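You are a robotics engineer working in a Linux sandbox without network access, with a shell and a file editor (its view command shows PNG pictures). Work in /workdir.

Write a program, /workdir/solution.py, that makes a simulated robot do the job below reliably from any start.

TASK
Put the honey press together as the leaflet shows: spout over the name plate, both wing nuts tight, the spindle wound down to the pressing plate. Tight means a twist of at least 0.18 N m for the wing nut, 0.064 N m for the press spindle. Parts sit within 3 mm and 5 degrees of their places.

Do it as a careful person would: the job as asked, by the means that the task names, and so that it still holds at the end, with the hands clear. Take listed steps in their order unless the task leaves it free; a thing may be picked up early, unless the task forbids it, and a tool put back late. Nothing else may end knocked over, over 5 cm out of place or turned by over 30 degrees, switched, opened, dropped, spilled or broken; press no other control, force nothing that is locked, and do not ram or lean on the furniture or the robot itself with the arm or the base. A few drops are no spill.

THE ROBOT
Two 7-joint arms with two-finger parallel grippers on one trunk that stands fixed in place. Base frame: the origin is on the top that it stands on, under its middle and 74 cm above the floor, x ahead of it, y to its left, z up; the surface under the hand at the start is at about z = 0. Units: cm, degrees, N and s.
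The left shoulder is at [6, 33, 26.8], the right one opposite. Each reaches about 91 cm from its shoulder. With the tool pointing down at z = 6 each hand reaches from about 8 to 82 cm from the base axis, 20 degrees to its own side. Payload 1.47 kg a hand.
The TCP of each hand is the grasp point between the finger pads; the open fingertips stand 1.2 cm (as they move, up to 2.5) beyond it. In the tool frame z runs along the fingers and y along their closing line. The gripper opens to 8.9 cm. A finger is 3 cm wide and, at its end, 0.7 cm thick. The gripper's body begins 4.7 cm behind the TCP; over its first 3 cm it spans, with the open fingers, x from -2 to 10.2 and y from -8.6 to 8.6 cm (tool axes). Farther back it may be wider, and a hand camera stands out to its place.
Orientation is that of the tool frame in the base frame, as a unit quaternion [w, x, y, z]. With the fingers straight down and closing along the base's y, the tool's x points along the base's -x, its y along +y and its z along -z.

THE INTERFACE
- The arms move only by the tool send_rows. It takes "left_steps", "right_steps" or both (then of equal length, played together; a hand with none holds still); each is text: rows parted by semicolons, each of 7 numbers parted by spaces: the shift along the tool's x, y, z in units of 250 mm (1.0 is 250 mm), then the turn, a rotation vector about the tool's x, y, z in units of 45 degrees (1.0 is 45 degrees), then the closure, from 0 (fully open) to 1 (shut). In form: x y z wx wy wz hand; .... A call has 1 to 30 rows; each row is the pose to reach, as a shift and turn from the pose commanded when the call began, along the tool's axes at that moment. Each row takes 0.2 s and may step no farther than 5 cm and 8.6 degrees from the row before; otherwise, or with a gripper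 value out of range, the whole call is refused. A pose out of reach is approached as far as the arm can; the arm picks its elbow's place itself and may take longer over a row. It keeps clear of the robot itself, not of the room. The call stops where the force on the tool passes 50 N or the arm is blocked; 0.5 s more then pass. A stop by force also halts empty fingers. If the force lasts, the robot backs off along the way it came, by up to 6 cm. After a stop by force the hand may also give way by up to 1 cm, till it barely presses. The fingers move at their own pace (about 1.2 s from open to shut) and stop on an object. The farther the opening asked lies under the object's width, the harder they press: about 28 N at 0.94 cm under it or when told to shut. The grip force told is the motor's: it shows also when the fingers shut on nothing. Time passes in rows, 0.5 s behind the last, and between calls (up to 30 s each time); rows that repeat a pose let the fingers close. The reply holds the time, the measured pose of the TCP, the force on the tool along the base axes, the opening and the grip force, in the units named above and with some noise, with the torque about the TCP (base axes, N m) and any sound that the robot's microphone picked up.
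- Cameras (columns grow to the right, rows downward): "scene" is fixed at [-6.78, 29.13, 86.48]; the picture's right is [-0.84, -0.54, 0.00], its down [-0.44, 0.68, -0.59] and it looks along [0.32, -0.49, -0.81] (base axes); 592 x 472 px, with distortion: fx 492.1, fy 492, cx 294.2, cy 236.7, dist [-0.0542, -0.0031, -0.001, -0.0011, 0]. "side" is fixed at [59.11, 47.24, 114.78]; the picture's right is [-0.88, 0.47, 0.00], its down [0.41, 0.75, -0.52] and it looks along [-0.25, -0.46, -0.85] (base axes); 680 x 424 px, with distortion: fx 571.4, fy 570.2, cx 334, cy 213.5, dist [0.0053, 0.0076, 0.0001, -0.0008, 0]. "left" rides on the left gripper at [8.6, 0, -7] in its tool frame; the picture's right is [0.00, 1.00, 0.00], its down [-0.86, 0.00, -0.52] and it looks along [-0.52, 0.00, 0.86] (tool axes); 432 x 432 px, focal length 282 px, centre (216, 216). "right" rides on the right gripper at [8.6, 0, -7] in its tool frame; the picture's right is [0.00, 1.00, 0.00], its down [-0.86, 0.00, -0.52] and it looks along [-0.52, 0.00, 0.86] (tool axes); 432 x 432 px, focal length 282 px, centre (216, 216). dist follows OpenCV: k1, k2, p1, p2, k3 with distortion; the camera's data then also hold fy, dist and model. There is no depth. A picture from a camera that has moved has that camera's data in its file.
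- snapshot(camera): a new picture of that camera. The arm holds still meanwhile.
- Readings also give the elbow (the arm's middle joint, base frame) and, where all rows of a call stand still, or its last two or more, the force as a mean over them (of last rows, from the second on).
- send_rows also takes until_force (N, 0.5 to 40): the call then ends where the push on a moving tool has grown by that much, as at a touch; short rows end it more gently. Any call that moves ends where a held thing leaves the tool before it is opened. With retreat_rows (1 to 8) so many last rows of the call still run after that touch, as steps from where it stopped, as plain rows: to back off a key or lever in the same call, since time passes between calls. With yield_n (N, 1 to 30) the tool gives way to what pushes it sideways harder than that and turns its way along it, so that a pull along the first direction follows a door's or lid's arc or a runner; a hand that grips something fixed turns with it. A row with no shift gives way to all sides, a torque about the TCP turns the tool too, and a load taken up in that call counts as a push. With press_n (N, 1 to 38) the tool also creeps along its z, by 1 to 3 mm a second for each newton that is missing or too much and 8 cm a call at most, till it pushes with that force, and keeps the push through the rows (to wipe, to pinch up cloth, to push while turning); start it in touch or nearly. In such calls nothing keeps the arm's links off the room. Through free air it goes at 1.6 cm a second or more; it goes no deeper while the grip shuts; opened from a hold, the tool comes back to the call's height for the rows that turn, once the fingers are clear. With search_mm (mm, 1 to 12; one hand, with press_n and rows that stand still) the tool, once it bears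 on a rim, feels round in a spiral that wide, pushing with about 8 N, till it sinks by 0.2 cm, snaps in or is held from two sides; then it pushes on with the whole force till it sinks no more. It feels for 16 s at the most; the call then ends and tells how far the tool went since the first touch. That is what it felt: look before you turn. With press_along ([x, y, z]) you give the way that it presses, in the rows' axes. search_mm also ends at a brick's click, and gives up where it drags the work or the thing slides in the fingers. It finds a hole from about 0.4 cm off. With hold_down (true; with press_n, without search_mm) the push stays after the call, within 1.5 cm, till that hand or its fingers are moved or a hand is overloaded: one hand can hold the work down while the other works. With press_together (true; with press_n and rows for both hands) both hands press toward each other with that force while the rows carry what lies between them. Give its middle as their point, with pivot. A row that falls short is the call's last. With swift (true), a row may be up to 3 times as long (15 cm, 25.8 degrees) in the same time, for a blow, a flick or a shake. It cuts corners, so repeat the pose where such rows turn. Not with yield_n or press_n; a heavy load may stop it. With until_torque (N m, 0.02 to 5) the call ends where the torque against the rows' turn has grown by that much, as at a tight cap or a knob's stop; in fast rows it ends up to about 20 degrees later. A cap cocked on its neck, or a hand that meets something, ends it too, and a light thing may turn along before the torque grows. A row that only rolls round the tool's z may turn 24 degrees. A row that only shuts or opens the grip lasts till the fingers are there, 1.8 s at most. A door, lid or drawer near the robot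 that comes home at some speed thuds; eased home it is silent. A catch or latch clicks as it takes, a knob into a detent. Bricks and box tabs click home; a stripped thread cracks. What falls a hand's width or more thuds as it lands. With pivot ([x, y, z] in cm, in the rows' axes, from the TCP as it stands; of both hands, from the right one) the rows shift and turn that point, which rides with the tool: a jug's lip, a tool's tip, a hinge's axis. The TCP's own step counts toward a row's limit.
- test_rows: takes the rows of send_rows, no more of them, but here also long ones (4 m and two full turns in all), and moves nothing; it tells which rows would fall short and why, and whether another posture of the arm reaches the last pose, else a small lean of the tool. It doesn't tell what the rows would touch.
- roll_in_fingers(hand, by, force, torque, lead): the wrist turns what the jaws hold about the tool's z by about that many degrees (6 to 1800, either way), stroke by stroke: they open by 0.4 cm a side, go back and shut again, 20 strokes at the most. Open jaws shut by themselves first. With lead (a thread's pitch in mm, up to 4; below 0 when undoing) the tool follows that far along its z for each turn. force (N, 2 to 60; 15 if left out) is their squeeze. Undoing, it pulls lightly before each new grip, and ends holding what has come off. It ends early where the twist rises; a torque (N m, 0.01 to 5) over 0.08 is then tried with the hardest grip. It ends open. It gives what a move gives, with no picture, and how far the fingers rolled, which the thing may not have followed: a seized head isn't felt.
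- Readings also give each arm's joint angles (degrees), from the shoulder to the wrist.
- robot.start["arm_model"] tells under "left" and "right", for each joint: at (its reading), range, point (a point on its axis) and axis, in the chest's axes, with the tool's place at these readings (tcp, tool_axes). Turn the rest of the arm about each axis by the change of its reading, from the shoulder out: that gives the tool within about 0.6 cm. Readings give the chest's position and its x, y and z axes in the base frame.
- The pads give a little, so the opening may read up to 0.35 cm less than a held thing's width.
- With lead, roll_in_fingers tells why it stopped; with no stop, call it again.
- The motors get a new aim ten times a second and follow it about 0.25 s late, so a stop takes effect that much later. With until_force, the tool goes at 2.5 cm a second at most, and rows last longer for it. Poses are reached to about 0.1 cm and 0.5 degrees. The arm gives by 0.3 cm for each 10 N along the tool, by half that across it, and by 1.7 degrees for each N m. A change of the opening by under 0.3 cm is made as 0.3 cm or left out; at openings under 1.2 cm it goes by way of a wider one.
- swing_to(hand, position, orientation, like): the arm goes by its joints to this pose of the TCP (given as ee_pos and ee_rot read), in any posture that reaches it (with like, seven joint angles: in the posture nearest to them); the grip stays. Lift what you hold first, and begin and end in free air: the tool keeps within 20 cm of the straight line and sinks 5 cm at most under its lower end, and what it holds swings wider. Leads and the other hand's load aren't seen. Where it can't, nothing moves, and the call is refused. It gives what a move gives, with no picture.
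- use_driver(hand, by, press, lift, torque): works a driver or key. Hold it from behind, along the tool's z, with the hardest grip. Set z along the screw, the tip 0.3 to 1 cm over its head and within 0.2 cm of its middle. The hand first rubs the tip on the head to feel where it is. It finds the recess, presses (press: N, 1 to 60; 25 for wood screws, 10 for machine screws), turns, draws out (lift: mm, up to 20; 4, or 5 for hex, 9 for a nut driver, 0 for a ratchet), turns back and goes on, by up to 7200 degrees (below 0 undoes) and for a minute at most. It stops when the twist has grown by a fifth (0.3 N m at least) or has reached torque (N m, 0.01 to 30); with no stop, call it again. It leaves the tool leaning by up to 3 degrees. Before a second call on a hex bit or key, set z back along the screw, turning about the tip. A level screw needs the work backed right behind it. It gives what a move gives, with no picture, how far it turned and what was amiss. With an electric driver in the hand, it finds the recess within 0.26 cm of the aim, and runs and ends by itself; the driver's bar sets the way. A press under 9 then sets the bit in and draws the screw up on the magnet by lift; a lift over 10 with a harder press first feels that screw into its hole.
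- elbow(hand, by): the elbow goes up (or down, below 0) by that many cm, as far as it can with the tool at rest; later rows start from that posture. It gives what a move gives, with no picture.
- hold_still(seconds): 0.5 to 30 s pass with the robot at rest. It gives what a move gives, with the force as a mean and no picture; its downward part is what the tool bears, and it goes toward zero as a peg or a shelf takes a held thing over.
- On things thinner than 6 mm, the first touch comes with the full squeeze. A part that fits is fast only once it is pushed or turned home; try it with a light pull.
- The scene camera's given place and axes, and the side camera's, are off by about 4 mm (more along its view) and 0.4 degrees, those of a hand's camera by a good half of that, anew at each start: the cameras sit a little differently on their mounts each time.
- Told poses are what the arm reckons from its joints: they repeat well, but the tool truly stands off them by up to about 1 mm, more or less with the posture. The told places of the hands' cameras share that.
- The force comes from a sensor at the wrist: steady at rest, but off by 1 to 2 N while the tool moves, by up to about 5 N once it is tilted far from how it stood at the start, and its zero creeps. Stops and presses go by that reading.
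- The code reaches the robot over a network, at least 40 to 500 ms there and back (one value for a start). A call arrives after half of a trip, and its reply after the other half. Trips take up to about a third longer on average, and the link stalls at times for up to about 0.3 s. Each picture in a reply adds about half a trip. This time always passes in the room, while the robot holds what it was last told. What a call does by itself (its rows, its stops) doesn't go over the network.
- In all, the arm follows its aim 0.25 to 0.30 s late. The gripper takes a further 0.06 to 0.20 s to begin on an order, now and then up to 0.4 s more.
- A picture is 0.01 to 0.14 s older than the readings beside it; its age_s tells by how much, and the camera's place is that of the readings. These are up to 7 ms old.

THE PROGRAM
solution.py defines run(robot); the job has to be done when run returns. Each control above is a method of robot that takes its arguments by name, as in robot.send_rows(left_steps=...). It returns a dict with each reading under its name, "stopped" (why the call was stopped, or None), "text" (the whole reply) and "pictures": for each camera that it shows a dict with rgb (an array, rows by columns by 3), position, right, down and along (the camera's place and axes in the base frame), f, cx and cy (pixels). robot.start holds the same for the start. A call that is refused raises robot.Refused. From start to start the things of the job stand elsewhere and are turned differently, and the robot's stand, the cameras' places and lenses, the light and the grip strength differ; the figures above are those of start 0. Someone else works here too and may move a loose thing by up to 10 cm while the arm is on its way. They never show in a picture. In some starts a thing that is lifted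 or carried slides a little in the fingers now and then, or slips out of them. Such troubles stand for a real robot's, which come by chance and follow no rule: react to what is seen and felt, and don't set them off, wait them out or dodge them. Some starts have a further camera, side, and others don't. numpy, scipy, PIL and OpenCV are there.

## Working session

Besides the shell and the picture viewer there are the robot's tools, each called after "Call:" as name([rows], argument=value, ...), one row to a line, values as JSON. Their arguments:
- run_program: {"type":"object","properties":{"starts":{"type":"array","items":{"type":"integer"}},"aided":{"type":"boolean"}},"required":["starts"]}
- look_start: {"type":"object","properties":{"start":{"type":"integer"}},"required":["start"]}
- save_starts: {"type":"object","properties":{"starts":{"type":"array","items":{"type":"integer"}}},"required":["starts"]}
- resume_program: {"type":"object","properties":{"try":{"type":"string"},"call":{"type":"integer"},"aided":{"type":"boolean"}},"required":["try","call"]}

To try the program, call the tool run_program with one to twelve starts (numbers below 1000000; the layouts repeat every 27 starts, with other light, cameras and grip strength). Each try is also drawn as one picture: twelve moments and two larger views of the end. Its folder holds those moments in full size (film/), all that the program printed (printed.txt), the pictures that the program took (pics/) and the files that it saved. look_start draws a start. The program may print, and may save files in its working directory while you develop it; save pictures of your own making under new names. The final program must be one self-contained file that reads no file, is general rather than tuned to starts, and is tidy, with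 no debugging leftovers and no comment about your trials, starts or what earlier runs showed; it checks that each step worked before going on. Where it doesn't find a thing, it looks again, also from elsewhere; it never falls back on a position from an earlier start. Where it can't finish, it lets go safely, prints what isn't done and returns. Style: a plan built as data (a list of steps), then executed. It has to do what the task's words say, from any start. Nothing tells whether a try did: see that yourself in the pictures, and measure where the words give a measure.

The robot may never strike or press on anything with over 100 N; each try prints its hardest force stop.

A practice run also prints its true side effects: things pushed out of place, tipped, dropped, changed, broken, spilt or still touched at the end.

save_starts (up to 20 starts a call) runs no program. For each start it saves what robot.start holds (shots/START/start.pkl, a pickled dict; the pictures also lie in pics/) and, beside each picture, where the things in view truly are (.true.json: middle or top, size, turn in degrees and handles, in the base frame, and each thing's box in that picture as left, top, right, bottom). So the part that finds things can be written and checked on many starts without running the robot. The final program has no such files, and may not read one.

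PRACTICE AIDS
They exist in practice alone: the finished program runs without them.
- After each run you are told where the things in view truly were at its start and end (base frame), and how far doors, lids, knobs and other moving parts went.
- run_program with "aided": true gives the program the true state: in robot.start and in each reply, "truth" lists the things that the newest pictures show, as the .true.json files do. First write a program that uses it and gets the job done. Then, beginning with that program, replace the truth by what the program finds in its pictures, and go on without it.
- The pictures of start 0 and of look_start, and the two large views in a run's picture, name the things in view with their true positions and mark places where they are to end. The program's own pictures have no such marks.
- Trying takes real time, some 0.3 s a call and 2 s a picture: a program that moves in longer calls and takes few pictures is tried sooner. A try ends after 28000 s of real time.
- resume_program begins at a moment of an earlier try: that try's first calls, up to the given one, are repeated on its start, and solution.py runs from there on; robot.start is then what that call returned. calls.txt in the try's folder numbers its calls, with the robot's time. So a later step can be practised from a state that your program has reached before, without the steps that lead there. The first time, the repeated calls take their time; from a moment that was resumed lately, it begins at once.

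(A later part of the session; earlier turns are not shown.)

```bash
cd /workdir && cat src/20_parts.py && cat dev/toss.py
```

```text
# ---------------------------------------------------------------------------- the parts
# Each part has its origin in the middle of its underside, with z up as it ends up in the press.
# The frame's name plate faces its -x; the pan's spout lies along its x.

POST = 7.8            # from the middle of the frame to each post
BASE_TOP = 1.8
SHOULDER = 13.5       # where the cross bar rests on the posts
STUD_TOP = 16.0
PAN_FLOOR = 0.4
COMB_TOP = 5.2
BAR_TOP = 1.6
BUSH_TOP = 2.4
PLATE_TOP = 4.85
KNOB_BOTTOM = 7.6
WING = [(0.8, 0.18), (1.7, 0.65), (2.0, 1.9), (1.73, 2.18), (1.25, 2.18), (0.8, 1.3)]
KNOB = [(2.46 * math.cos(a), 2.46 * math.sin(a)) for lobe in range(0, 360, 60) for a in np.radians([lobe - 7, lobe + 7])]

SHAPES = {
    'frame': [box((-6.69, 6.69), (-9.95, 9.95), (0.65, 1.63), colour='red'),
              tube(6.47, (BASE_TOP, 2.28), 6.06, foot=False)]
    + [tube(radius, span, at=shift(y=y)) for y in (-POST, POST)
       for radius, span in ((0.72, (BASE_TOP, SHOULDER)), (0.37, (SHOULDER, 15.92)))],
    'pan': [tube(5.82, (0, 3), 5.53, colour='grey', foot=False), tube(4.73, (PAN_FLOOR, 1.08), 4.52, foot=False),
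            tube(0.55, (5.8, 8.8), at=shift(z=1.0) @ turn('y', 90))],
    'basket': [tube(4.3, (0, 8), 4.04, colour='yellow', foot=False), tube(4.04, (0, 5.25), foot=False)],
    'plate': [tube(3.93, (0, 0.7), colour='grey', foot=False), tube(1.1, (0.7, 4.78))],
    'bar': [box((-9.69, 9.69), (-1.49, 1.49), (0, 1.57), colour='red'), tube(1.37, (BAR_TOP, BUSH_TOP), 0.76)]
    + [tube(0.44, (1.56, 1.58), at=shift(x), foot=False) for x in (-POST, POST)],
    'nut': [tube(0.89, (0, 1.2), 0.42, colour='amber')]
    + [Solid((-0.16, 0.16), WING, at=turn('z', a) @ turn('x', 90), colour='amber') for a in (0, 180)],
    'spindle': [Solid((KNOB_BOTTOM, 9.1), KNOB, colour='black'), tube(0.57, (0.85, KNOB_BOTTOM), colour='grey'),
                tube(0.4, (0, 0.85))],
    'rest': [box((-7, 7), (-2.2, 2.2), (0, 0.77), colour='wood'), tube(1.7, (0.8, 4), 0.63)]
    + [tube(0.25, (0.8, 1.7), at=shift(x)) for x in (-5, 5)],
    'leaflet': [Solid((-21, 21), [(-9.6, 0), (9.6, 0), (8.75, 26.2)], at=turn('x', 90), colour='other')],
}


@dataclass
class Lie:
    """A way for a thing to lie about: its pose, the angle through which that is turned in a search (0 if
    it is round), and how far it may stray from that pose along and about its own axes."""
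    at: np.ndarray
    period: float
    leeway: tuple = (0.8, 0.8, 0.05, 0.3, 0.3, 5)


LIES = {
    'frame': [Lie(shift(), 180)],
    'leaflet': [Lie(turn('z', -30), 60, (2, 2, 0.05, 0.1, 0.5, 4))],
    'rest': [Lie(shift(), 180)],
    'basket': [Lie(shift(), 0), Lie(shift(0, 4, 4.3) @ turn('x', 90), 360, (0.8, 0.05, 0.8, 0.3, 8, 0))],
    'pan': [Lie(shift(), 0)],
    'plate': [Lie(shift(), 0), Lie(shift(0, 1, 3.65) @ turn('x', 124.5), 360, (0.8, 0.6, 0.6, 2, 8, 6))],
    'bar': [Lie(shift(), 180), Lie(shift(z=BUSH_TOP) @ turn('x', 180), 180, (0.8, 0.8, 0.05, 0.3, 2, 5))]
    + [Lie(turn('z', a) @ shift(0, 0.8, 1.5) @ turn('x', 90), 180, (0.8, 0.05, 0.8, 0.3, 5, 0.3)) for a in (0, 180)],
    'spindle': [Lie(shift(z=0.8), 60, (0.8, 0.8, 0.2, 2, 2, 15)), Lie(shift(z=9.1) @ turn('x', 180), 60, (0.8, 0.8, 0.05, 0.3, 0.3, 15))]
    + [Lie(shift(0, 5, 0.45) @ turn('x', 73) @ turn('z', roll), 360, (0.8, 0.4, 0.8, 5, 8, 12)) for roll in (0, 30)],
    'nut': [Lie(shift(z=0.6), 180, (0.5, 0.5, 0.6, 2, 2, 15)),
            Lie(shift(0, 1.1, 1.1) @ turn('x', 90), 360, (0.5, 0.5, 0.5, 4, 15, 8))],
}


# ---- development: leaves parts in fallen states on purpose, then goes on with the plan
def toss(job, name, attitudes):
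    job.scout.inspect(name); kind, T = kind_of(name), job.poses[name]
    if kind == 'basket':
        grips = [Grip(pinch((0, 0, 6.6), a, tilt, 1.0, 8.6), 8.6, WIDEST, 0, beside) for a in (0, 180) for tilt in (-15, -30, 0, 15, 30, 45) for beside in (3.2, -3.2)]
    elif kind == 'plate':
        grips = [Grip(pinch((0, 0, 3.8), a, tilt, 1.0, 2.2), 2.2, 4.2, 0) for a in (0, 180) for tilt in (-15, -30, -40, 30, 45, 55)]
    else:
        grips = rough_grips(kind, T) + righting_grips(kind, T) if lean(T) > 25 else upright_grips(kind) + rough_grips(kind, T)
    spots = [(g, c - 0.1 * np.linalg.norm(g[:3, 3] - T[:3, 3])) for g, c in job.free_spots(name, attitudes)]
    e = job.errand_to_spot(name, grips, spots)
    log('TOSS', name, bool(e))
    if e: job.run_errand(name, e)
def toss_bar(job):
    job.scout.inspect('bar'); T = job.poses['bar']
    if lean(T) < 25: toss(job, 'bar', [turn('x', a) for a in (70, -70, 62, -62)]); job.scout.inspect('bar'); T = job.poses['bar']
    toss(job, 'bar', [turn('x', math.copysign(a, T[2, 1])) for a in (160, 150, 145)])
def toss_spindle(job):
    job.scout.inspect('spindle'); T = job.poses['spindle']
    if lean(T) < 25: toss(job, 'spindle', [turn('x', a) for a in (70, -70, 60, -60)]); job.scout.inspect('spindle'); T = job.poses['spindle']
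    roll = np.degrees(np.arctan2(T[2, 0], T[2, 1]))
    toss(job, 'spindle', [turn('x', a) @ turn('z', roll) for a in (170, 162, 155)])
def look_at(job, name):
    job.scout.survey(); job.scout.inspect(name)
PLAN[1:] = [Step('toss basket', lambda job: toss(job, 'basket', [turn('x', a) for a in (85, -85, 75, -75, 68, -68)]), (), 2, False), Step('look', look_at, ('basket',), 1, False),
            Step('toss plate', lambda job: toss(job, 'plate', [turn('x', a) for a in (98, -98, 92, -92)]), (), 2, False), Step('look', look_at, ('plate',), 1, False),
            Step('toss spindle', toss_spindle, (), 2, False), Step('look', look_at, ('spindle',), 1, False),
            Step('toss bar', toss_bar, (), 2, False), Step('look', look_at, ('bar',), 1, False)]
```

```bash
cd /workdir && cat src/40_vision.py src/45_find.py src/70_scout.py
```

```text
# ---------------------------------------------------------------------------- pictures

def pick_up(image, pixels):
    """The image's values at an array of pixel places, which has three axes."""
    pixels = np.float32(pixels)
    return cv2.remap(image, pixels[..., 0], pixels[..., 1], cv2.INTER_LINEAR, borderMode=cv2.BORDER_REPLICATE)


def ramp(value, low, high):
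    return np.clip((value - low) / (high - low), 0, 1)


def sort_colours(rgb):
    """How well each pixel matches each colour, judged against the green of the table."""
    red, green, blue = np.log(cv2.GaussianBlur(rgb, (0, 0), 0.8) + 8).transpose(2, 0, 1)
    a, b = red - green, blue - green
    greenish = (np.abs(a + b + 0.27) < 0.13) & (np.abs(a) < 0.25)
    a, b, light = (v - np.median(v[greenish] if greenish.any() else v) for v in (a, b, green))
    table = ramp(a + b, 0.14, 0.08) * ramp(b, -0.22, -0.12) * ramp(np.exp(red) - 8, 248, 238)
    grey = (1 - table) * ramp(a, 0.28, 0.2) * ramp(b, -0.1, -0.03)
    amber = ramp(b, -0.24, -0.4)
    wood = ramp(a, 0.14, 0.2) * ramp(b, -0.04, -0.1) * (1 - amber)
    return {'other': 1 - table, 'grey': grey, 'black': grey * ramp(light, -0.15, -0.45), 'amber': amber,
            'wood': wood, 'yellow': amber + wood, 'red': ramp(a, 0.2, 0.35) * ramp(b, -0.18, -0.08)}


def stencil(shape, outlines):
    """A mask that is 1 within the hull of each set of pixel places."""
    mask = np.zeros(shape, np.uint8)
    for outline in outlines:
        cv2.fillConvexPoly(mask, cv2.convexHull(np.int32(np.clip(outline, -3000, 3000) * 16)), 1, shift=4)
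    return mask


class View:
    """A picture from a hand camera, with the place that it was taken from."""

    def __init__(self, picture, arm):
        self.arm = arm
        self.rgb = np.float32(picture['rgb'])
        axes = Rotation.from_matrix(np.array([picture['right'], picture['down'], picture['along']]).T).as_matrix()
        self.told = pose(picture['position'], axes)
        self.tool = self.told @ inverse(CAMERA)
        self.focal, self.middle = picture['f'], np.array([picture['cx'], picture['cy']]) - 0.5
        self.size = np.array(self.rgb.shape[1::-1])
        smooth = cv2.GaussianBlur(self.rgb, (0, 0), 0.6)
        smooth /= np.median(smooth.reshape(-1, 3), 0).clip(70)
        self.contrast = smooth @ np.float32([[0.2, 0.9, 0.3], [0.3, -0.9, 0.3], [0.15, 0, -0.6]])
        self.grain = 1.2 * np.median(np.linalg.norm(np.diff(self.contrast, axis=0), axis=2))
        self.colours = sort_colours(self.rgb)
        self.hand = placed(hand_solids(arm.opening), self.tool)
        self.clear = 1 - np.float32(stencil(self.rgb.shape[:2], [self.project(solid.corners) for solid in self.hand]))

    @property
    def camera(self):
        return self.told @ nudge(self.arm.mount)

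    def pixels(self, points):
        """Where points given in the camera's frame show."""
        return self.focal * points[..., :2] / np.maximum(points[..., 2:], 0.5) + self.middle

    def project(self, points):
        return self.pixels(apply(inverse(self.camera), points))

    def inside(self, pixels, rim=2):
        return np.all((pixels > rim) & (pixels < self.size - 1 - rim), -1)

    def sees(self, points, others=()):
        """Which of the points are in the picture and not hidden."""
        seen = apply(inverse(self.camera), points)
        return self.inside(self.pixels(seen), 4) & (seen[:, 2] > 2) & ~concealed(self.camera[:3, 3], points, [*others, *self.hand])

    def outline(self, solids, T, others=(), step=5):
        """Visible edge points of solids at T (camera frame): in their frame, as pixels, their normals."""
        eye = inverse(T)[:3, 3]
        spacing = step * max(np.linalg.norm(eye), 8) / self.focal
        points, tangents = map(np.concatenate, zip(*[solid.edges(eye, spacing) for solid in solids]))
        keep = self.sees(apply(self.camera @ T, points), others)
        for solid in solids:
            keep[keep] = ~solid.hides(eye, points[keep])
        pixels = self.pixels(apply(T, points[keep]))
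        along = unit(self.pixels(apply(T, points[keep] + 0.01 * tangents[keep])) - pixels)
        return points[keep], pixels, along[:, ::-1] * [1, -1]

    def crossings(self, pixels, normals, reach):
        """The four clearest edges on each normal: how far off they lie, and how clear they are (0 to 1)."""
        steps = np.arange(-reach - 2, reach + 2.01, 0.5)
        line = pixels[:, None] + normals[:, None] * steps[:, None]
        aside = (normals[:, ::-1] * [1, -1])[:, None]
        profile = sum(pick_up(self.contrast, line + k * aside) for k in (-2, -1, 0, 1, 2)) / 5
        strength = np.linalg.norm(profile[:, 2:] - profile[:, :-2], axis=2)
        before, here, after = strength[:, :-2], strength[:, 1:-1], strength[:, 2:]
        offsets = steps[2:-2] + np.clip(0.25 * (before - after) / np.minimum(before - 2 * here + after, -1e-6), -0.5, 0.5)
        above = np.where((here >= before) & (here > after), np.maximum(here - self.grain, 0), 0)
        best = np.argsort(-above, 1)[:, :4]
        above = np.take_along_axis(above, best, 1)
        return np.take_along_axis(offsets, best, 1), above / (above + 0.015 + 0.25 * above[:, :1])


@dataclass
class Fit:
    values: np.ndarray
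    support: float      # how well the model's visible edges lie on edges of the pictures, 0 to 0.8
    count: int
    pose: np.ndarray = None
    score: float = 1.0  # how well the colours match, where they were looked at


def fit_edges(sights, leeway, reaches):
    """Finds the values that lay models on the edges of pictures.

    A sight is (view, solids, place, others): place(values) is the solids' pose in the camera's
    frame, and others may hide them. leeway tells how far from zero each value is likely to be.
    """
    leeway = np.array(leeway, float)
    values = np.zeros(len(leeway))
    for reach in reaches:
        found = []
        for view, solids, place, others in sights:
            points, pixels, normals = view.outline(solids, place(values), others)
            if len(points) > 3:
                moved = [view.pixels(apply(place(values + step), points)) - pixels for step in np.diag(leeway) * 1e-3]
                found.append((np.sum(np.array(moved) * normals, 2).T * 1e3, *view.crossings(pixels, normals, reach)))
        if not found:
            return Fit(values, 0.0, 0)
        slope, offsets, clearness = map(np.concatenate, zip(*found))
        step = np.zeros(len(leeway))
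        for scale in np.geomspace(reach * 0.6, max(0.6, reach * 0.2), 12):
            misses = offsets - (slope @ step)[:, None]
            belief = clearness * np.exp(-0.5 * (misses / scale) ** 2)
            weight = belief / (belief.sum(1, keepdims=True) + 0.25) / (2 * scale) ** 2
            matrix = slope.T @ (slope * weight.sum(1)[:, None]) + np.eye(len(leeway))
            step += 1.6 ** (scale > 1) * np.linalg.solve(matrix, slope.T @ np.sum(weight * misses, 1) - values / leeway - step)
        values = values + step * leeway
    support = np.mean(np.max(clearness * np.exp(-(misses / 1.2) ** 2), 1))
    return Fit(values, support, len(slope))


def fit_pose(views, solids, guess, leeway, reaches=(8, 4, 2), others=(), held=False):
    """Refines a pose, given in the base frame or, if held, in the tool's.

    leeway has six values: shifts and turns along the guess's own axes.
    """
    def sight(view):
        start = inverse(view.camera) @ (view.tool @ guess if held else guess)
        return view, solids, lambda values: start @ nudge(values), others

    fit = fit_edges([sight(view) for view in views], np.maximum(leeway, 1e-4), reaches)
    fit.pose = guess @ nudge(fit.values)
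    return fit


# ---------------------------------------------------------------------------- finding things

class Map:
    """A level grid on which several pictures are laid over each other. Known solids are left out."""

    def __init__(self, views, low, high, cell, known):
        self.views, self.low, self.cell, self.known = views, np.array(low), cell, known
        self.places = np.stack(np.meshgrid(*[np.arange(a, b, cell) for a, b in zip(low, high)]), -1)
        self.shape, self.sights = self.places.shape[:2], {}

    def sight(self, view, z):
        """Where the cells at height z show in a picture, and whether they do."""
        if (view, z) not in self.sights:
            eye = view.camera[:3, 3]
            points = apply(inverse(view.camera), np.dstack([self.places, np.full(self.shape, z)]))
            pixels = view.pixels(points)
            shadows = [eye[:2] + (c[:, :2] - eye[:2]) * (eye[2] - z) / (eye[2] - c[:, 2:].clip(z, eye[2] - 1))
                       for c in (solid.corners for solid in self.known) if c[:, 2].max() > z - 0.2]
            hidden = stencil(self.shape, [(shadow - self.low) / self.cell for shadow in shadows])
            self.sights[view, z] = pixels, view.inside(pixels) * (points[..., 2] > 1) * (1 - hidden) * pick_up(view.clear, pixels)
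        return self.sights[view, z]

    def layer(self, colour, z):
        """How well the cells at height z match a colour. One sight of the table rules out all 'other'."""
        sights = [self.sight(view, z) for view in self.views]
        match = np.array([pick_up(view.colours[colour], pixels) for view, (pixels, _) in zip(self.views, sights)])
        shows = np.array([shows for _, shows in sights])
        if colour == 'other':
            return np.float32(1 - np.max((1 - match) * shows, 0))
        return np.float32(np.sum(match * shows, 0) / (np.sum(shows, 0) + 0.05))

    def extent(self):
        """The corners of the table, as far as it shows."""
        table = ndimage.binary_opening(self.layer('other', 0) < 0.4, np.ones((5, 5)))
        labels, count = ndimage.label(table)
        if not count:
            raise Setback('the table is not in sight')
        places = self.places[labels == 1 + np.bincount(labels[table] - 1).argmax()]
        return places.min(0), places.max(0)

    def clutter(self):
        """Tubes that cover the larger patches where something unknown hides the table."""
        shown = np.any([self.sight(view, 0)[1] > 0.5 for view in self.views], 0)
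        hidden = ndimage.binary_closing((self.layer('other', 0) > 0.6) & shown, np.ones((3, 3)))
        sizes = cv2.distanceTransform(np.uint8(hidden), cv2.DIST_L2, 5) * self.cell
        tubes = []
        while sizes.max() > 2.3 and len(tubes) < 20:
            radius, middle = float(sizes.max()), self.places[np.unravel_index(sizes.argmax(), self.shape)]
            tubes.append(tube(radius + 0.7, (0, 15 if radius < 8 else 27), at=shift(*middle)))
            sizes[np.linalg.norm(self.places - middle, axis=2) < radius + 0.7] = 0
        return tubes

    def search(self, solids, lie, count):
        """The places where the pattern of these solids stands out best, as (score, pose)."""
        areas = {}
        for solid in placed(solids, lie.at):
            if solid.colour:
                areas.setdefault(solid.colour, []).append(solid.corners)
        levels = {colour: self.layer(colour, round(2 * np.percentile(np.concatenate(corners)[:, 2], 60)) / 2)
                  for colour, corners in areas.items()}
        extent = np.hypot(*np.concatenate(sum(areas.values(), []))[:, :2].T).max()
        half = int((extent + 2) / self.cell)
        yaws = np.linspace(0, lie.period, math.ceil(lie.period / max(4, 30 / extent)) or 1, endpoint=False)
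        scores = np.zeros((len(yaws), *self.shape), np.float32)
        for score, yaw in zip(scores, yaws):
            masks = {colour: stencil((2 * half + 1,) * 2, [apply(turn('z', yaw), c)[:, :2] / self.cell + half for c in corners])
                     for colour, corners in areas.items()}
            away = cv2.distanceTransform(1 - np.max(list(masks.values()), 0), cv2.DIST_L2, 5) * self.cell
            for colour, mask in masks.items():
                around = (away > 0.3) & (cv2.distanceTransform(1 - mask, cv2.DIST_L2, 5) * self.cell < 1.5)
                kernel = (mask - around * mask.sum() / max(around.sum(), 1)) / np.sum(list(masks.values()))
                score += cv2.filter2D(levels[colour], -1, np.float32(kernel), borderType=cv2.BORDER_REPLICATE)
        best = scores.max(0)
        peaks = np.argwhere((best == ndimage.maximum_filter(best, int(3 / self.cell))) & (best > 0.15))
        return [(best[i, j], standing(*self.places[i, j], 0, yaws[scores[:, i, j].argmax()]) @ lie.at)
                for i, j in sorted(peaks, key=lambda peak: -best[tuple(peak)])[:count]]


def turned_to_spout(area, T):
    """The pan's pose, turned to where its spout shows."""
    guesses = [T @ turn('z', yaw) for yaw in range(0, 360, 4)]
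    along = np.array([(x, y, 1.3) for y in (0, -1.2, 1.2) for x in (6.8, 7.4, 8.0, 8.5)])
    points = np.concatenate([apply(guess, along) for guess in guesses])
    shows = np.array([view.sees(points, area.known + [SHAPES['pan'][0].placed(T)]) for view in area.views])
    match = np.array([pick_up(view.colours['grey'], view.project(points)[None])[0] for view in area.views])
    grey = (np.sum(match * shows, 0) / (np.sum(shows, 0) + 0.05)).reshape(len(guesses), 3, -1).mean(2)
    return guesses[ndimage.uniform_filter1d(grey @ [1, -0.5, -0.5], 3, mode='wrap').argmax()]


def identify(area, kind, count=3):
    """The fits of a kind of thing on a map, best first."""
    fits = []
    for lie in LIES[kind]:
        for score, guess in area.search(SHAPES[kind], lie, count):
            fit = fit_pose(area.views, SHAPES[kind], guess, lie.leeway, others=area.known)
            if kind == 'pan':
                fit = fit_pose(area.views, SHAPES[kind], turned_to_spout(area, fit.pose), lie.leeway, others=area.known)
            fit.score = score
            fits.append(fit)
    return sorted(fits, key=lambda fit: -fit.score * fit.support)


def propped(kind, T):
    """Poses near T in which a part leans one way or another, as when it rests on something."""
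    corners = np.concatenate([solid.corners for solid in placed(SHAPES[kind], T)])
    middle, poses = corners.mean(0), []
    for azimuth, angle in itertools.product(range(0, 360, 45), (9, 20)):
        tip = shift(*middle) @ turn('z', azimuth) @ turn('x', angle) @ turn('z', -azimuth) @ shift(*-middle)
        poses.append(shift(z=corners[:, 2].min() - apply(tip, corners)[:, 2].min()) @ tip @ T)
    return poses


def overlaps(kind, T, solids):
    """Whether a part at T would take up much the same room as other solids."""
    points = apply(T, bulk(kind)[:, :3])
    return np.mean(np.min([solid.distance(points) for solid in solids], 0) < 0.15) > 0.4

# ---------------------------------------------------------------------------- looking about

STATIONS = [(33, -32, 180), (33, 8, 180), (30, 22, 90), (30, -5, 0), (36, -30, 0), (26, -52, -30)]
LARGE = ('leaflet', 'rest', 'basket', 'pan', 'plate', 'bar')
SMALL = ('spindle', 'nut 1', 'nut 2')
NEAR = {'pan': 25, 'basket': 24, 'plate': 22, 'bar': 25, 'nut': 18, 'spindle': 22}     # distances for a close look
FIRM = 0.27         # the least support that a fit from close by must have
SURE = 0.34         # the least, where the part may as well be elsewhere
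GOOD = 0.42         # with this much, no other fit is looked for
FEW = 50            # fewer edge points than this tell too little


class Scout:
    """Keeps the bench up to date by looking."""

    def __init__(self, mover):
        self.mover, self.bench, self.poses = mover, mover.bench, mover.bench.poses
        self.mounted = set()        # the parts that are on the press and move with it
        self.offered = {}           # where parts were last known on the press, before they were seen to sit
        self.refuted = []           # kinds and poses that a close look did not bear out
        self.calibrated, self.surveys = set(), 0
        feet = [arm.chain.shoulder[:2] for arm in mover.arms] + [(0, 0)]
        self.robot = [tube(radius, span, at=shift(*foot)) for foot in feet for radius, span in ((6.8, (0, 2)), (5, (0, 22)))]

    def area(self, views, cell, middle=None, radius=None, without=()):
        x, y = self.bench.corner
        low, high = np.array([1, y + 0.5]), np.array([x - 0.5, 52])
        if middle is not None:
            low, high = np.maximum(low, middle[:2] - radius), np.minimum(high, middle[:2] + radius)
        return Map(views, low, high, cell, self.robot + self.bench.things(without))

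    def survey(self):
        """Looks over the whole table, each time from other places, and finds all that is loose."""
        arm, views = self.mover.arms[0], []
        arm.open(WIDEST)
        aside = 5 * math.sin(2.3 * self.surveys)
        for x, y, azimuth in STATIONS:
            point = (x - aside, max(y + aside, self.bench.corner[1] + 15), 0)
            with contextlib.suppress(NoRoom):
                views.append(self.mover.look(arm, point, {52: 0, 46: 1}, {24: 0, 12: 0.7}, around(azimuth + 4 * aside)))
            if views and 'frame' not in self.poses:
                low, high = Map(views, (0, -90), (95, 40), 0.4, []).extent()
                self.bench.corner = np.array([max(high[0], self.bench.corner[0]), min(low[1], self.bench.corner[1])])
        self.surveys += 1
        self.find_frame(views)
        if arm not in self.calibrated:
            views += self.calibrate(arm)
        self.find_loose(views)

    def find_frame(self, views):
        area = self.area(views, 0.4)
        area.known = self.robot
        fits = identify(area, 'frame')
        if not fits or fits[0].score < 0.3:
            raise Setback('the frame is not in sight')
        old = self.poses.setdefault('frame', fits[0].pose)
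        new = min((fits[0].pose @ turn('z', a) for a in (0, 180)), key=lambda T: apart(old, T)[1])
        if apart(old, new)[0] > 0.5 or apart(old, new)[1] > 2:
            self.move_press(new)
            self.calibrated.clear()

    def move_press(self, frame):
        change = levelled(frame, 0) @ inverse(self.poses['frame'])
        for name in self.mounted | {'frame'}:
            self.poses[name] = change @ self.poses[name]

    def find_loose(self, views):
        self.bench.clutter = []
        for name in set(LARGE + SMALL) - self.mounted:
            self.poses.pop(name, None)
        self.poses.update(self.offered)
        self.offered.clear()
        for names, cell in ((LARGE, 0.4), (SMALL, 0.25)):
            for name in names:
                if name not in self.poses:
                    self.find(name, self.area(views, cell))
            self.bench.clutter = self.bench.clutter or self.area(views, 0.4).clutter()

    def find(self, name, area):
        """Takes the likeliest place for a thing; less likely are those where a close look has failed."""
        def merit(fit):
            return fit.score * fit.support / (1 + (apart(fit.pose, self.poses['frame'])[0] / 60) ** 2)

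        def doubt(fit):
            return sum(other == kind and apart(T, fit.pose)[0] < 3 for other, T in self.refuted)

        kind = kind_of(name)
        fits = [fit for fit in identify(area, kind, 4) if merit(fit) > 0.06
                and not (kind in NEAR and overlaps(kind, fit.pose, area.known))]
        if fits:
            self.poses[name] = max(fits, key=lambda fit: merit(fit) * 0.3 ** doubt(fit)).pose

    def calibrate(self, arm):
        """Looks at the frame from four sides and finds from that how the camera sits on the hand."""
        views, frame = [], levelled(self.poses['frame'], 0)
        for azimuth in (-90, 0, 90, 180):
            with contextlib.suppress(NoRoom):
                views.append(self.mover.look(arm, apply(frame, np.array([0, 0, 4])), {30: 0, 35: 1}, {0: 0, 10: 1}, around(azimuth)))
        solids, others = SHAPES['frame'], [solid for name in self.mounted for solid in shape_of(name, self.poses[name])]
        sights = [(view, solids, lambda v, told=view.told: inverse(told @ nudge(v[:6])) @ frame @ nudge(v[6:]), others)
                  for view in views]
        fit = fit_edges(sights, (0.15, 0.15, 0.3, 0.2, 0.2, 0.15, 0.6, 0.6, 0.005, 0.02, 0.02, 2), (8, 4, 2, 2))
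        if len(views) < 3 or fit.support < FIRM:
            raise Setback('the frame does not show clearly from all sides')
        arm.mount = fit.values[:6]
        self.calibrated.add(arm)
        self.move_press(frame @ nudge(fit.values[6:]))
        return views

    def name_plate(self):
        """Turns the frame's pose so that the name plate is on its -x side."""
        arm = self.mover.arms[0]
        face = np.array([(-6.75, y, 1.1) for y in [*np.linspace(-3, 3, 12), *np.linspace(4.2, 6, 6), *np.linspace(-6, -4.2, 6)]])
        sides = sorted((self.poses['frame'] @ turn('z', a) for a in (0, 180)), key=lambda T: -T[0, 0])
        for side in sides:
            points = apply(side, face)
            choices = {heading(side) + 180 + aside: abs(aside) / 40 for aside in (0, 20, -20, 40, -40, 55, -55)}
            with contextlib.suppress(NoRoom):
                view = self.mover.look(arm, points.mean(0), {28: 0, 22: 0.5, 34: 0.5}, {0: 0, -12: 0, 10: 9}, choices, points)
                shows = view.sees(points, self.bench.things())
                green = pick_up(view.rgb, view.project(points)[None])[0, :, 1]
                middle, flanks = green[:12][shows[:12]], green[12:][shows[12:]]
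                if min(len(middle), len(flanks)) > 3 and np.median(middle) > 1.35 * np.median(flanks):
                    self.poses['frame'] = side
                    return
        raise Setback('the name plate is not in sight')

    def pose_of(self, name):
        if name not in self.poses:
            raise Setback(f'the {kind_of(name)} is not in sight')
        return self.poses[name]

    def close_views(self, name, distance):
        """Two pictures of a part from different sides, by the first arm that has room for them."""
        middle = apply(self.pose_of(name), bulk(kind_of(name))[:, :3]).mean(0)
        spots = middle + np.c_[np.r_[circle(1.5, 4), [(0, 0)]], np.full(5, 0.5)]
        distances, tilts = {distance: 0, distance + 5: 1, distance + 11: 2}, {0: 0, 15: 0.7, -15: 2.5}
        for arm in self.mover.arms:
            with contextlib.suppress(NoRoom):
                first = self.mover.look(arm, middle, distances, tilts, dict.fromkeys(range(0, 360, 45), 0), spots, [name])
                azimuths = {heading(arm.tool) + a: (180 - abs(a)) / 60 for a in (180, 135, -135, 90, -90, 60, -60, 35, -35)}
                views = [first, self.mover.look(arm, middle, distances, tilts, azimuths, spots, [name])]
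                if arm not in self.calibrated:
                    self.calibrate(arm)
                return middle, views
        raise NoRoom(f'no arm has room to look at the {kind_of(name)}')

    def inspect(self, name):
        """Finds from close by how a part lies. Gives the pictures."""
        kind, T = kind_of(name), self.pose_of(name)
        middle, views = self.close_views(name, NEAR[kind])
        area = self.area(views, 0.15 if name in SMALL else 0.3, middle, 9 if name in SMALL else 18, [name])

        def as_known():
            return [fit_pose(views, SHAPES[kind], T, (0.25, 0.25, 0.2, 1.5, 1.5, 6), (12, 5, 2), area.known)]

        def on_table():
            return identify(area, kind, 2)

        def turned():
            return [fit_pose(views, SHAPES[kind], fit.pose @ turn('z', angle), (0.25, 0.25, 0.2, 1.5, 1.5, 10), (12, 5, 2), area.known)
                    for angle in range(20, {'pan': 360, 'nut': 180, 'spindle': 60}.get(kind, 0), 20)]

        def leaning():
            return [fit_pose(views, SHAPES[kind], guess, (0.6, 0.6, 0.6, 5, 5, 6), (12, 5, 2), area.known)
                    for guess in propped(kind, fit.pose) if kind != 'spindle' or lean(guess) > 45]

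        fit = Fit(None, 0.0, 0, T)
        first = (as_known, turned, on_table) if lean(T) < 25 and T[2, 3] > 1.5 else (on_table, as_known, turned)
        for search in (*first, leaning):
            if fit.support < GOOD:
                fit = max([fit] + [other for other in search() if other.support > fit.support + 0.04
                                   and other.count > FEW and not overlaps(kind, other.pose, area.known)],
                          key=lambda other: other.support)
        if fit.support < SURE:
            self.refuted.append((kind, T))
            raise Setback(f'the {kind} is no longer where it was')
        self.poses[name] = fit.pose
        return views

    def hiders(self, views, without):
        """What may hide a thing in these pictures: the other things, and what the hand holds."""
        arm = views[0].arm
        held = shape_of(arm.held, arm.tool @ arm.load) if arm.held else []
        return held + self.bench.things([*without, *(arm.held for arm in self.mover.arms)])

    def refit(self, name, views, leeway):
        """Corrects the pose of a thing that should be about where it was. leeway is along the base axes."""
        T = self.pose_of(name)
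        leeway = np.sqrt(np.reshape(leeway, (2, 3)) ** 2 @ T[:3, :3] ** 2).ravel()
        fit = fit_pose(views, SHAPES[kind_of(name)], T, leeway, (12, 5, 2), self.hiders(views, [name]))
        if fit.support < FIRM or apart(T, fit.pose)[0] > 1:
            raise Setback(f'the {kind_of(name)} is no longer where it was')
        self.poses[name] = fit.pose
        return fit.pose

    def see_press(self, views, leeway, singly=None):
        """The poses of the frame and of all that is on it, as these pictures show them.

        They are fitted as one body, and then the part named by singly on its own.
        """
        names, T = self.mounted | {'frame'}, self.poses['frame']
        solids = [solid for name in sorted(names) for solid in shape_of(name, inverse(T) @ self.poses[name])]
        fit = fit_pose(views, solids, T, (leeway, leeway, 0.08, 0.12, 0.12, 4 * leeway), (12, 5, 2), self.hiders(views, names))
        firm = fit.support >= FIRM and apart(T, fit.pose)[0] < 1
        if not firm and fit.count > 2 * FEW:
            raise Setback('the frame is no longer where it was')
        seen = {name: (fit.pose if firm else T) @ inverse(T) @ self.poses[name] for name in names}
        if singly:
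            fit = fit_pose(views, SHAPES[singly], seen[singly], (0.06, 0.06, 0.02, 0.05, 0.05, 0.3), (3, 2),
                           self.hiders(views, [singly]))
            if fit.support >= FIRM and fit.count > FEW:
                seen[singly] = fit.pose
        return seen

    def in_hand(self, arm, view):
        """Finds how the held part sits in the fingers, even if it has slid in them."""
        down = -arm.tool[2, :3]
        pads = shift(z=fingertip(arm.opening) - 0.7) @ turn('y', math.degrees(math.atan2(down[0], down[2])))
        guesses = [(inverse(arm.grip.at), 0.03), (arm.load, 0.015)] \
            + [(shift(*slide * down) @ pads @ turn('y', angle) @ inverse(pads) @ arm.load, 0)
               for slide in (0, 0.5) for angle in (0, 6, -6, 14, -14) if slide or angle]
        fits, others = [], self.bench.things([arm.held])
        for load, favour in guesses:
            fit = fit_pose([view], shape_of(arm.held, inverse(pads) @ load), pads, (0.11, 0.05, 0.22, 2, 4, 2.5),
                           (12, 5, 2), others, held=True)
            fits.append((fit.support + favour, fit.support, fit.pose @ inverse(pads) @ load))
        _, support, load = max(fits, key=lambda fit: fit[0])
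        if support < FIRM:
            raise Setback(f'the {kind_of(arm.held)} does not sit in the fingers as it should')
        arm.load = load
```

```bash
cd /workdir && sed -n 1,290p src/80_job.py
```

```text
# ---------------------------------------------------------------------------- the work

@dataclass
class Thread:
    pitch: float
    end: float          # the height of the part when it is wound down
    twist: float        # N m to which it is tightened
    period: float       # the turn after which it offers the same grip
    grip: Grip


@dataclass
class Seat:
    """A part's place in the frame's axes; for a threaded part, the place where the thread takes."""
    at: np.ndarray
    yaws: tuple         # the turns that it may have there
    entry: float        # how far above its place it first meets the press
    below: str = None   # the part that it fits into, if that is not the frame
    play: float = 0.0   # how far it may be set off that part's middle, toward the frame's
    thread: Thread = None

    def place(self, poses, yaw):
        """The place in the base frame, given the poses of the frame and of what is on it."""
        T = poses['frame'] @ self.at
        off = (apply(poses[self.below], np.array([0, 0, self.entry])) - T[:3, 3])[:2] if self.below else np.zeros(2)
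        off *= max(0, 1 - self.play / (np.linalg.norm(off) + 1e-6))
        return standing(*T[:2, 3] + off, T[2, 3], heading(T) + yaw)

    def holds(self, T, slack=1.0):
        """Whether a part at the pose T, in the frame's axes, sits in this place or on its thread."""
        if self.thread:
            head = apply(T, np.array([0, 0, self.thread.grip.at[2, 3] - 1.5]))
            return math.dist(head[:2], self.at[:2, 3]) < 0.9 and self.thread.end - 0.5 < T[2, 3] < self.at[2, 3] + 0.4 and lean(T) < 12
        x, y, z = (T[:3, 3] - self.at[:3, 3]) / slack
        turned = 0 if self.yaws == ANY else min(abs(wrap(heading(T) - yaw)) for yaw in self.yaws)
        return math.hypot(x, y) < 0.27 and -0.4 < z < 0.25 and lean(T) < 3.5 * slack and turned < 3 * slack


ANY = tuple(range(0, 360, 30))
NUT = Thread(0.125, SHOULDER + BAR_TOP, 0.26, 180, Grip(pinch((0, 0, 1.9), 90, 0, 0.45, 0.33), 0.33, 5.4))
SCREW = Thread(0.6, BASE_TOP + PAN_FLOOR + COMB_TOP + PLATE_TOP, 0.14, 60, Grip(pinch((0, 0, 8.4), 30, 0, 1.0, 4.7), 4.7, 6.6))
SEATS = {
    'pan': Seat(shift(z=BASE_TOP), (180,), 0.5),
    'basket': Seat(shift(z=BASE_TOP + PAN_FLOOR), ANY, 0.7, 'pan', 0.11),
    'plate': Seat(shift(z=BASE_TOP + PAN_FLOOR + COMB_TOP), ANY, 2.8, 'basket', 0.08),
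    'bar': Seat(shift(z=SHOULDER), (90, -90), 2.5),
    'nut 1': Seat(shift(0, -POST, STUD_TOP - 0.2), ANY, 0.2, thread=NUT),
    'nut 2': Seat(shift(0, POST, STUD_TOP - 0.2), ANY, 0.2, thread=NUT),
    'spindle': Seat(shift(z=SHOULDER + BUSH_TOP - 0.6), ANY, 0.6, 'bar', thread=SCREW),
}
HOVER = 0.5         # the gap at which a part is lined up
FIRST_TURN = 45     # a threaded part is turned by so much before it is let go
EASY, AWKWARD, HOPELESS = 5, 16, 60     # what the errands cost that bring a part to its seat
SNUG = 0.06         # N m from which on a thread is turned in small steps


@dataclass
class Errand:
    """An arm's routes to a grip on a part. With stages, the part passes these poses to another
    place on the table; without, it goes to its seat."""
    arm: Arm
    grip: Grip
    routes: list
    cost: float
    stages: tuple = ()
    sequel: float = 0.0     # what the errands will cost that have to follow it

    @property
    def total(self):
        return self.cost + self.sequel


class Job:
    """The steps of the work. Each raises a Setback unless it sees or feels that it has worked."""

    def __init__(self, robot):
        self.bench = Bench()
        self.mover = Mover(robot, self.bench)
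        self.scout, self.poses = Scout(self.mover), self.bench.poses
        self.missed = []    # the errands that have failed since the last one that worked
        self.upset = False  # whether a step has failed since the table was last looked over

    def prepare(self):
        for arm in self.mover.arms:
            arm.move(shift(z=max(0, 38 - arm.tool[2, 3])) @ arm.tool)
        self.scout.survey()
        self.scout.name_plate()

    # ---- choosing what to do with a part

    def ways_on(self, name, load):
        """The routes that bring a held part down to its seat."""
        seat = SEATS[name]
        place = seat.place(self.poses, 0)
        stages = [(seat.entry + HOVER, 0), (0, 0)] + [(0, -FIRST_TURN), (11, -FIRST_TURN)] * bool(seat.thread)
        return [Route([place @ standing(0, 0, z, yaw + more) @ inverse(load) for z, more in stages], 0, yaw) for yaw in seat.yaws]

    def picks(self, arm, name, grips, goals):
        """The arm's routes to those of the grips that leave the hand room at one of the goals; best first."""
        def misses(grip):
            return sum(errand.arm is arm and apart(errand.grip.at, grip.at)[1] < 15 for errand in self.missed)

        T, found = self.scout.pose_of(name), []
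        grips = [replace(grip, cost=grip.cost + 3 * misses(grip)) for grip in grips if misses(grip) < 2]
        rise = lifted(T, bulk(kind_of(name)), self.bench.travel_height()) @ inverse(T)
        for opening in sorted({grip.opening for grip in grips}):
            group = sorted((grip for grip in grips if grip.opening == opening), key=lambda grip: grip.cost)
            openings = opening, min(grip.width for grip in group)
            gaps = self.mover.room(arm, [opening]).route_gap(
                [[shift(z=4) @ grip.entry(T), grip.entry(T), T @ grip.at] for grip in group], 1)
            room, routes, taken = self.mover.room(arm, openings, [name]), [], set()
            for k in np.argsort([grip.cost for grip in group] + crowding(gaps)):
                grip = group[k]
                if gaps[k] >= 0 and grip.at[:3, :3].tobytes() not in taken:
                    gap = room.hand_gap(np.array(goals) @ grip.at).max()
                    if gap >= 0:
                        taken.add(grip.at[:3, :3].tobytes())
                        routes.append(Route([rise @ grip.entry(T), grip.entry(T), T @ grip.at, rise @ T @ grip.at],
                                            grip.cost + crowding(gap), grip))
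            found += self.mover.plan(arm, routes, openings, [name])
        return sorted(found, key=lambda route: route.cost)

    def errand(self, name, grips, goals, complete):
        """The best errand with one of the grips, if any. complete(arm, grip, picks) plans on from one grip's picks."""
        for arm in self.mover.arms if goals else ():
            picks, found = self.picks(arm, name, grips, goals), []
            for grip in list(dict.fromkeys(pick.choice for pick in picks))[:8]:
                own = [pick for pick in picks if pick.choice is grip]
                if all(own[0].cost + 1.5 < errand.cost for errand in found):
                    found += filter(None, [complete(arm, grip, own)])
            if found:
                return min(found, key=lambda errand: errand.cost)
        return None

    def errand_to_seat(self, name, grips):
        def complete(arm, grip, picks):
            load = inverse(grip.at)
            puts = self.mover.plan(arm, self.ways_on(name, load), (grip.opening, grip.width), [name], (name, load, picks[0].posture))
            return puts and Errand(arm, grip, picks, picks[0].cost + puts[0].cost)

        return self.errand(name, grips, [SEATS[name].place(self.poses, yaw) for yaw in SEATS[name].yaws], complete)

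    def errand_to_spot(self, name, grips, spots):
        """The part is lifted no higher than it needs to be, and carried in a straight line."""
        T, carries = self.poses[name], []
        for lift in (2.5, 6, 12, 20):
            ways = [(shift(z=lift) @ T, shift(z=lift + max(0, T[2, 3] - goal[2, 3])) @ goal, goal) for goal, _ in spots]
            gaps = self.bench.part_gap(name, sampled([way[:2] for way in ways], 2, 30), table=True).min(1)
            carries += [(way, cost + lift / 3) for way, (_, cost), gap in zip(ways, spots, gaps) if gap > 0.5]

        def complete(arm, grip, picks):
            room = self.mover.room(arm, (grip.opening, grip.width), [name])
            gaps = room.hand_gap(np.array([way for way, _ in carries]).reshape(-1, 4, 4) @ grip.at).reshape(-1, 3).min(1)
            costs = [cost + grip.cost for _, cost in carries] + crowding(gaps)
            away = grip.at @ shift(z=-grip.back)
            routes = [Route([*picks[0].corners[2:5], *(np.array(way) @ grip.at), way[-1] @ away, shift(z=16) @ way[-1] @ away],
                            cost + grip.cost, way) for way, cost in (carries[k] for k in np.argsort(costs) if gaps[k] >= 0)]
            routes = self.mover.plan(arm, routes[:60] + routes[60::len(routes) // 100 + 1], (grip.opening, grip.width), [name])
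            return routes and Errand(arm, grip, [route for route in routes if route.choice is routes[0].choice],
                                     routes[0].cost, routes[0].choice, EASY)

        return self.errand(name, grips, [goal for goal, _ in spots] if carries else [], complete)

    def free_spots(self, name, attitudes):
        """Poses on the table for a part, with costs: better if they are near, in the open and of an earlier attitude."""
        T, steps = self.poses[name], np.arange(-42, 43, 3)
        here = apply(T, bulk(kind_of(name))[:, :3]).mean(0)
        places = np.array([(here[0] + x, here[1] + y, 1.0) for x in steps for y in steps if 15 < here[0] + x < 53 and here[1] + y < 26])
        room = np.min([solid.distance(places) for solid in self.bench.solids([name])[1:] + self.scout.robot], 0)
        costs = np.linalg.norm(places - here, axis=1) / 6 + np.maximum(10 - room, 0) * 0.6 \
            + np.maximum(self.bench.corner[1] + 18 - places[:, 1], 0) / 5
        best, spots = [], []
        for k in np.argsort(costs):
            if len(best) < 9 and all(math.dist(places[k], places[j]) > 4 + len(best) / 2 for j in best):
                best.append(k)
        for rank, attitude in enumerate(attitudes):
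            attitude = turn('z', heading(T) - heading(attitude)) @ pose(axes=attitude[:3, :3])
            corners = np.concatenate([solid.corners for solid in shape_of(name, attitude)])
            attitude = shift(*-corners.mean(0)[:2], -corners[:, 2].min()) @ attitude
            spots += [(standing(*places[k, :2], 0, yaw) @ attitude, costs[k] + 0.3 * rank + abs(yaw) / 90)
                      for k in best for yaw in range(-120, 121, 30)]
        gaps = self.bench.part_gap(name, np.array([goal for goal, _ in spots]))
        return [spot for spot, gap in zip(spots, gaps) if gap > 1]

    def awkwardness(self, name, T):
        """A quick guess at the cost of taking a part again that is left lying at T, with the press built up."""
        grips = righting_grips(kind_of(name), T) if 55 < lean(T) < OVERTURNED else []
        if not grips:
            return 0
        room = self.mover.room(self.mover.arms[0], [grips[0].opening], [name])
        room.solids.append(box((-6, 6), (-10, 10), (0, 18), at=self.poses['frame']))
        gaps = room.route_gap([[shift(z=16) @ T @ grip.at, T @ grip.at] for grip in grips], 4)
        return min([10] + [grip.cost + crowding(gap) for grip, gap in zip(grips, gaps) if gap >= 0])

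    @contextlib.contextmanager
    def built_up(self, name, T):
        """Supposes for a while that a part is at T and that the parts before it are on the press."""
        now = dict(self.poses)
        for part in itertools.takewhile(lambda part: part != name, SEATS):
            self.poses[part] = SEATS[part].place(self.poses, SEATS[part].yaws[0])
        self.poses[name] = T
        try:
            yield
        finally:
            self.poses.update(now)

    def errand_onward(self, name):
        """An errand that brings a part to its seat or, if it must stand for that, sets it upright."""
        kind, T = kind_of(name), self.poses[name]
        if lean(T) < 25:
            return self.errand_to_seat(name, upright_grips(kind))
        if kind == 'spindle' and lean(T) < OVERTURNED:
            return self.errand_to_seat(name, righting_grips(kind, T))
        return self.errand_to_spot(name, righting_grips(kind, T), self.free_spots(name, toppling(kind, T)))

    def cost_from(self, name, T):
        """What it will cost to bring a part from the pose T to the built-up press."""
        if lean(T) > 25 and not righting_grips(kind_of(name), T):
            return AWKWARD - 1
        with self.built_up(name, T):
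            errand = self.errand_onward(name)
        return errand.total if errand else HOPELESS

    def errand_aside(self, name):
        """An errand that brings a part out into the open, to where it is easy to go on with it."""
        kind, T, found = kind_of(name), self.poses[name], []
        for grips, attitudes in shifts(kind, T):
            spots = [(goal, cost + max(self.awkwardness(name, rest) for rest in resting(kind, goal)))
                     for goal, cost in self.free_spots(name, attitudes) if apart(T, goal)[0] > 4 or apart(T, goal)[1] > 25]
            for _ in range(5):
                errand = self.errand_to_spot(name, grips, spots)
                if not errand:
                    break
                tried = errand.stages[-1]
                found.append(replace(errand, sequel=max(self.cost_from(name, rest) for rest in resting(kind, tried))))
                if found[-1].sequel < AWKWARD:
                    break
                spots = [(goal, cost + found[-1].sequel / 6 * (apart(tried, goal)[0] < 8) * (1 + 2 * (apart(tried, goal)[1] < 50)))
                         for goal, cost in spots]
            if any(errand.sequel < HOPELESS for errand in found):
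                break
        return min(found, key=lambda errand: errand.total, default=None)

    def next_errand(self, name):
        return self.errand_onward(name) or self.errand_aside(name)

    def thoroughly(self, search, name):
        """Searches for an errand; if there is none, once more with many more postures."""
        errand = search(name)
        if not errand:
            self.mover.effort = THOROUGH
            errand = search(name)
        self.mover.effort = QUICK
        return errand

    # ---- taking and putting down

    def above(self, name, grip):
        """The tool pose with the fingertips just over a part, on the way to a grip."""
        T = self.poses[name]
        top = max(solid.corners[:, 2].max() for solid in shape_of(name, T))
        tips = apply(grip.entry(T), finger_spheres(grip.opening)[:, :3])[:, 2].min()
        return shift(z=top + 1.5 - tips) @ grip.entry(T)

    def lower(self, arm, goal):
        if arm.feel(goal) > 0.3:
            raise Setback(f'something is in the way of the {arm.side} hand')

    def clasp(self, arm, name, grip):
        arm.open(0)
        arm.rest()
        if not grip.holds(arm.opening):
            raise Setback(f'the fingers did not close on the {kind_of(name)}')

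    def take(self, name, errand):
        arm, grip, routes = errand.arm, errand.grip, errand.routes
        if arm not in self.scout.calibrated:
            self.scout.calibrate(arm)
            routes = [replace(route, straight=False) for route in routes]
        arm.open(grip.opening)
        self.mover.start(arm, routes)
        for _ in range(2):
            self.scout.refit(name, [arm.picture()], (0.3, 0.3, 0.06, 0.3, 0.3, 3))
            self.lower(arm, self.above(name, grip))
        arm.move(self.above(name, grip), exact=True)
        self.lower(arm, grip.entry(self.poses[name]))
        if grip.beside:
            self.lower(arm, self.poses[name] @ grip.at)
```

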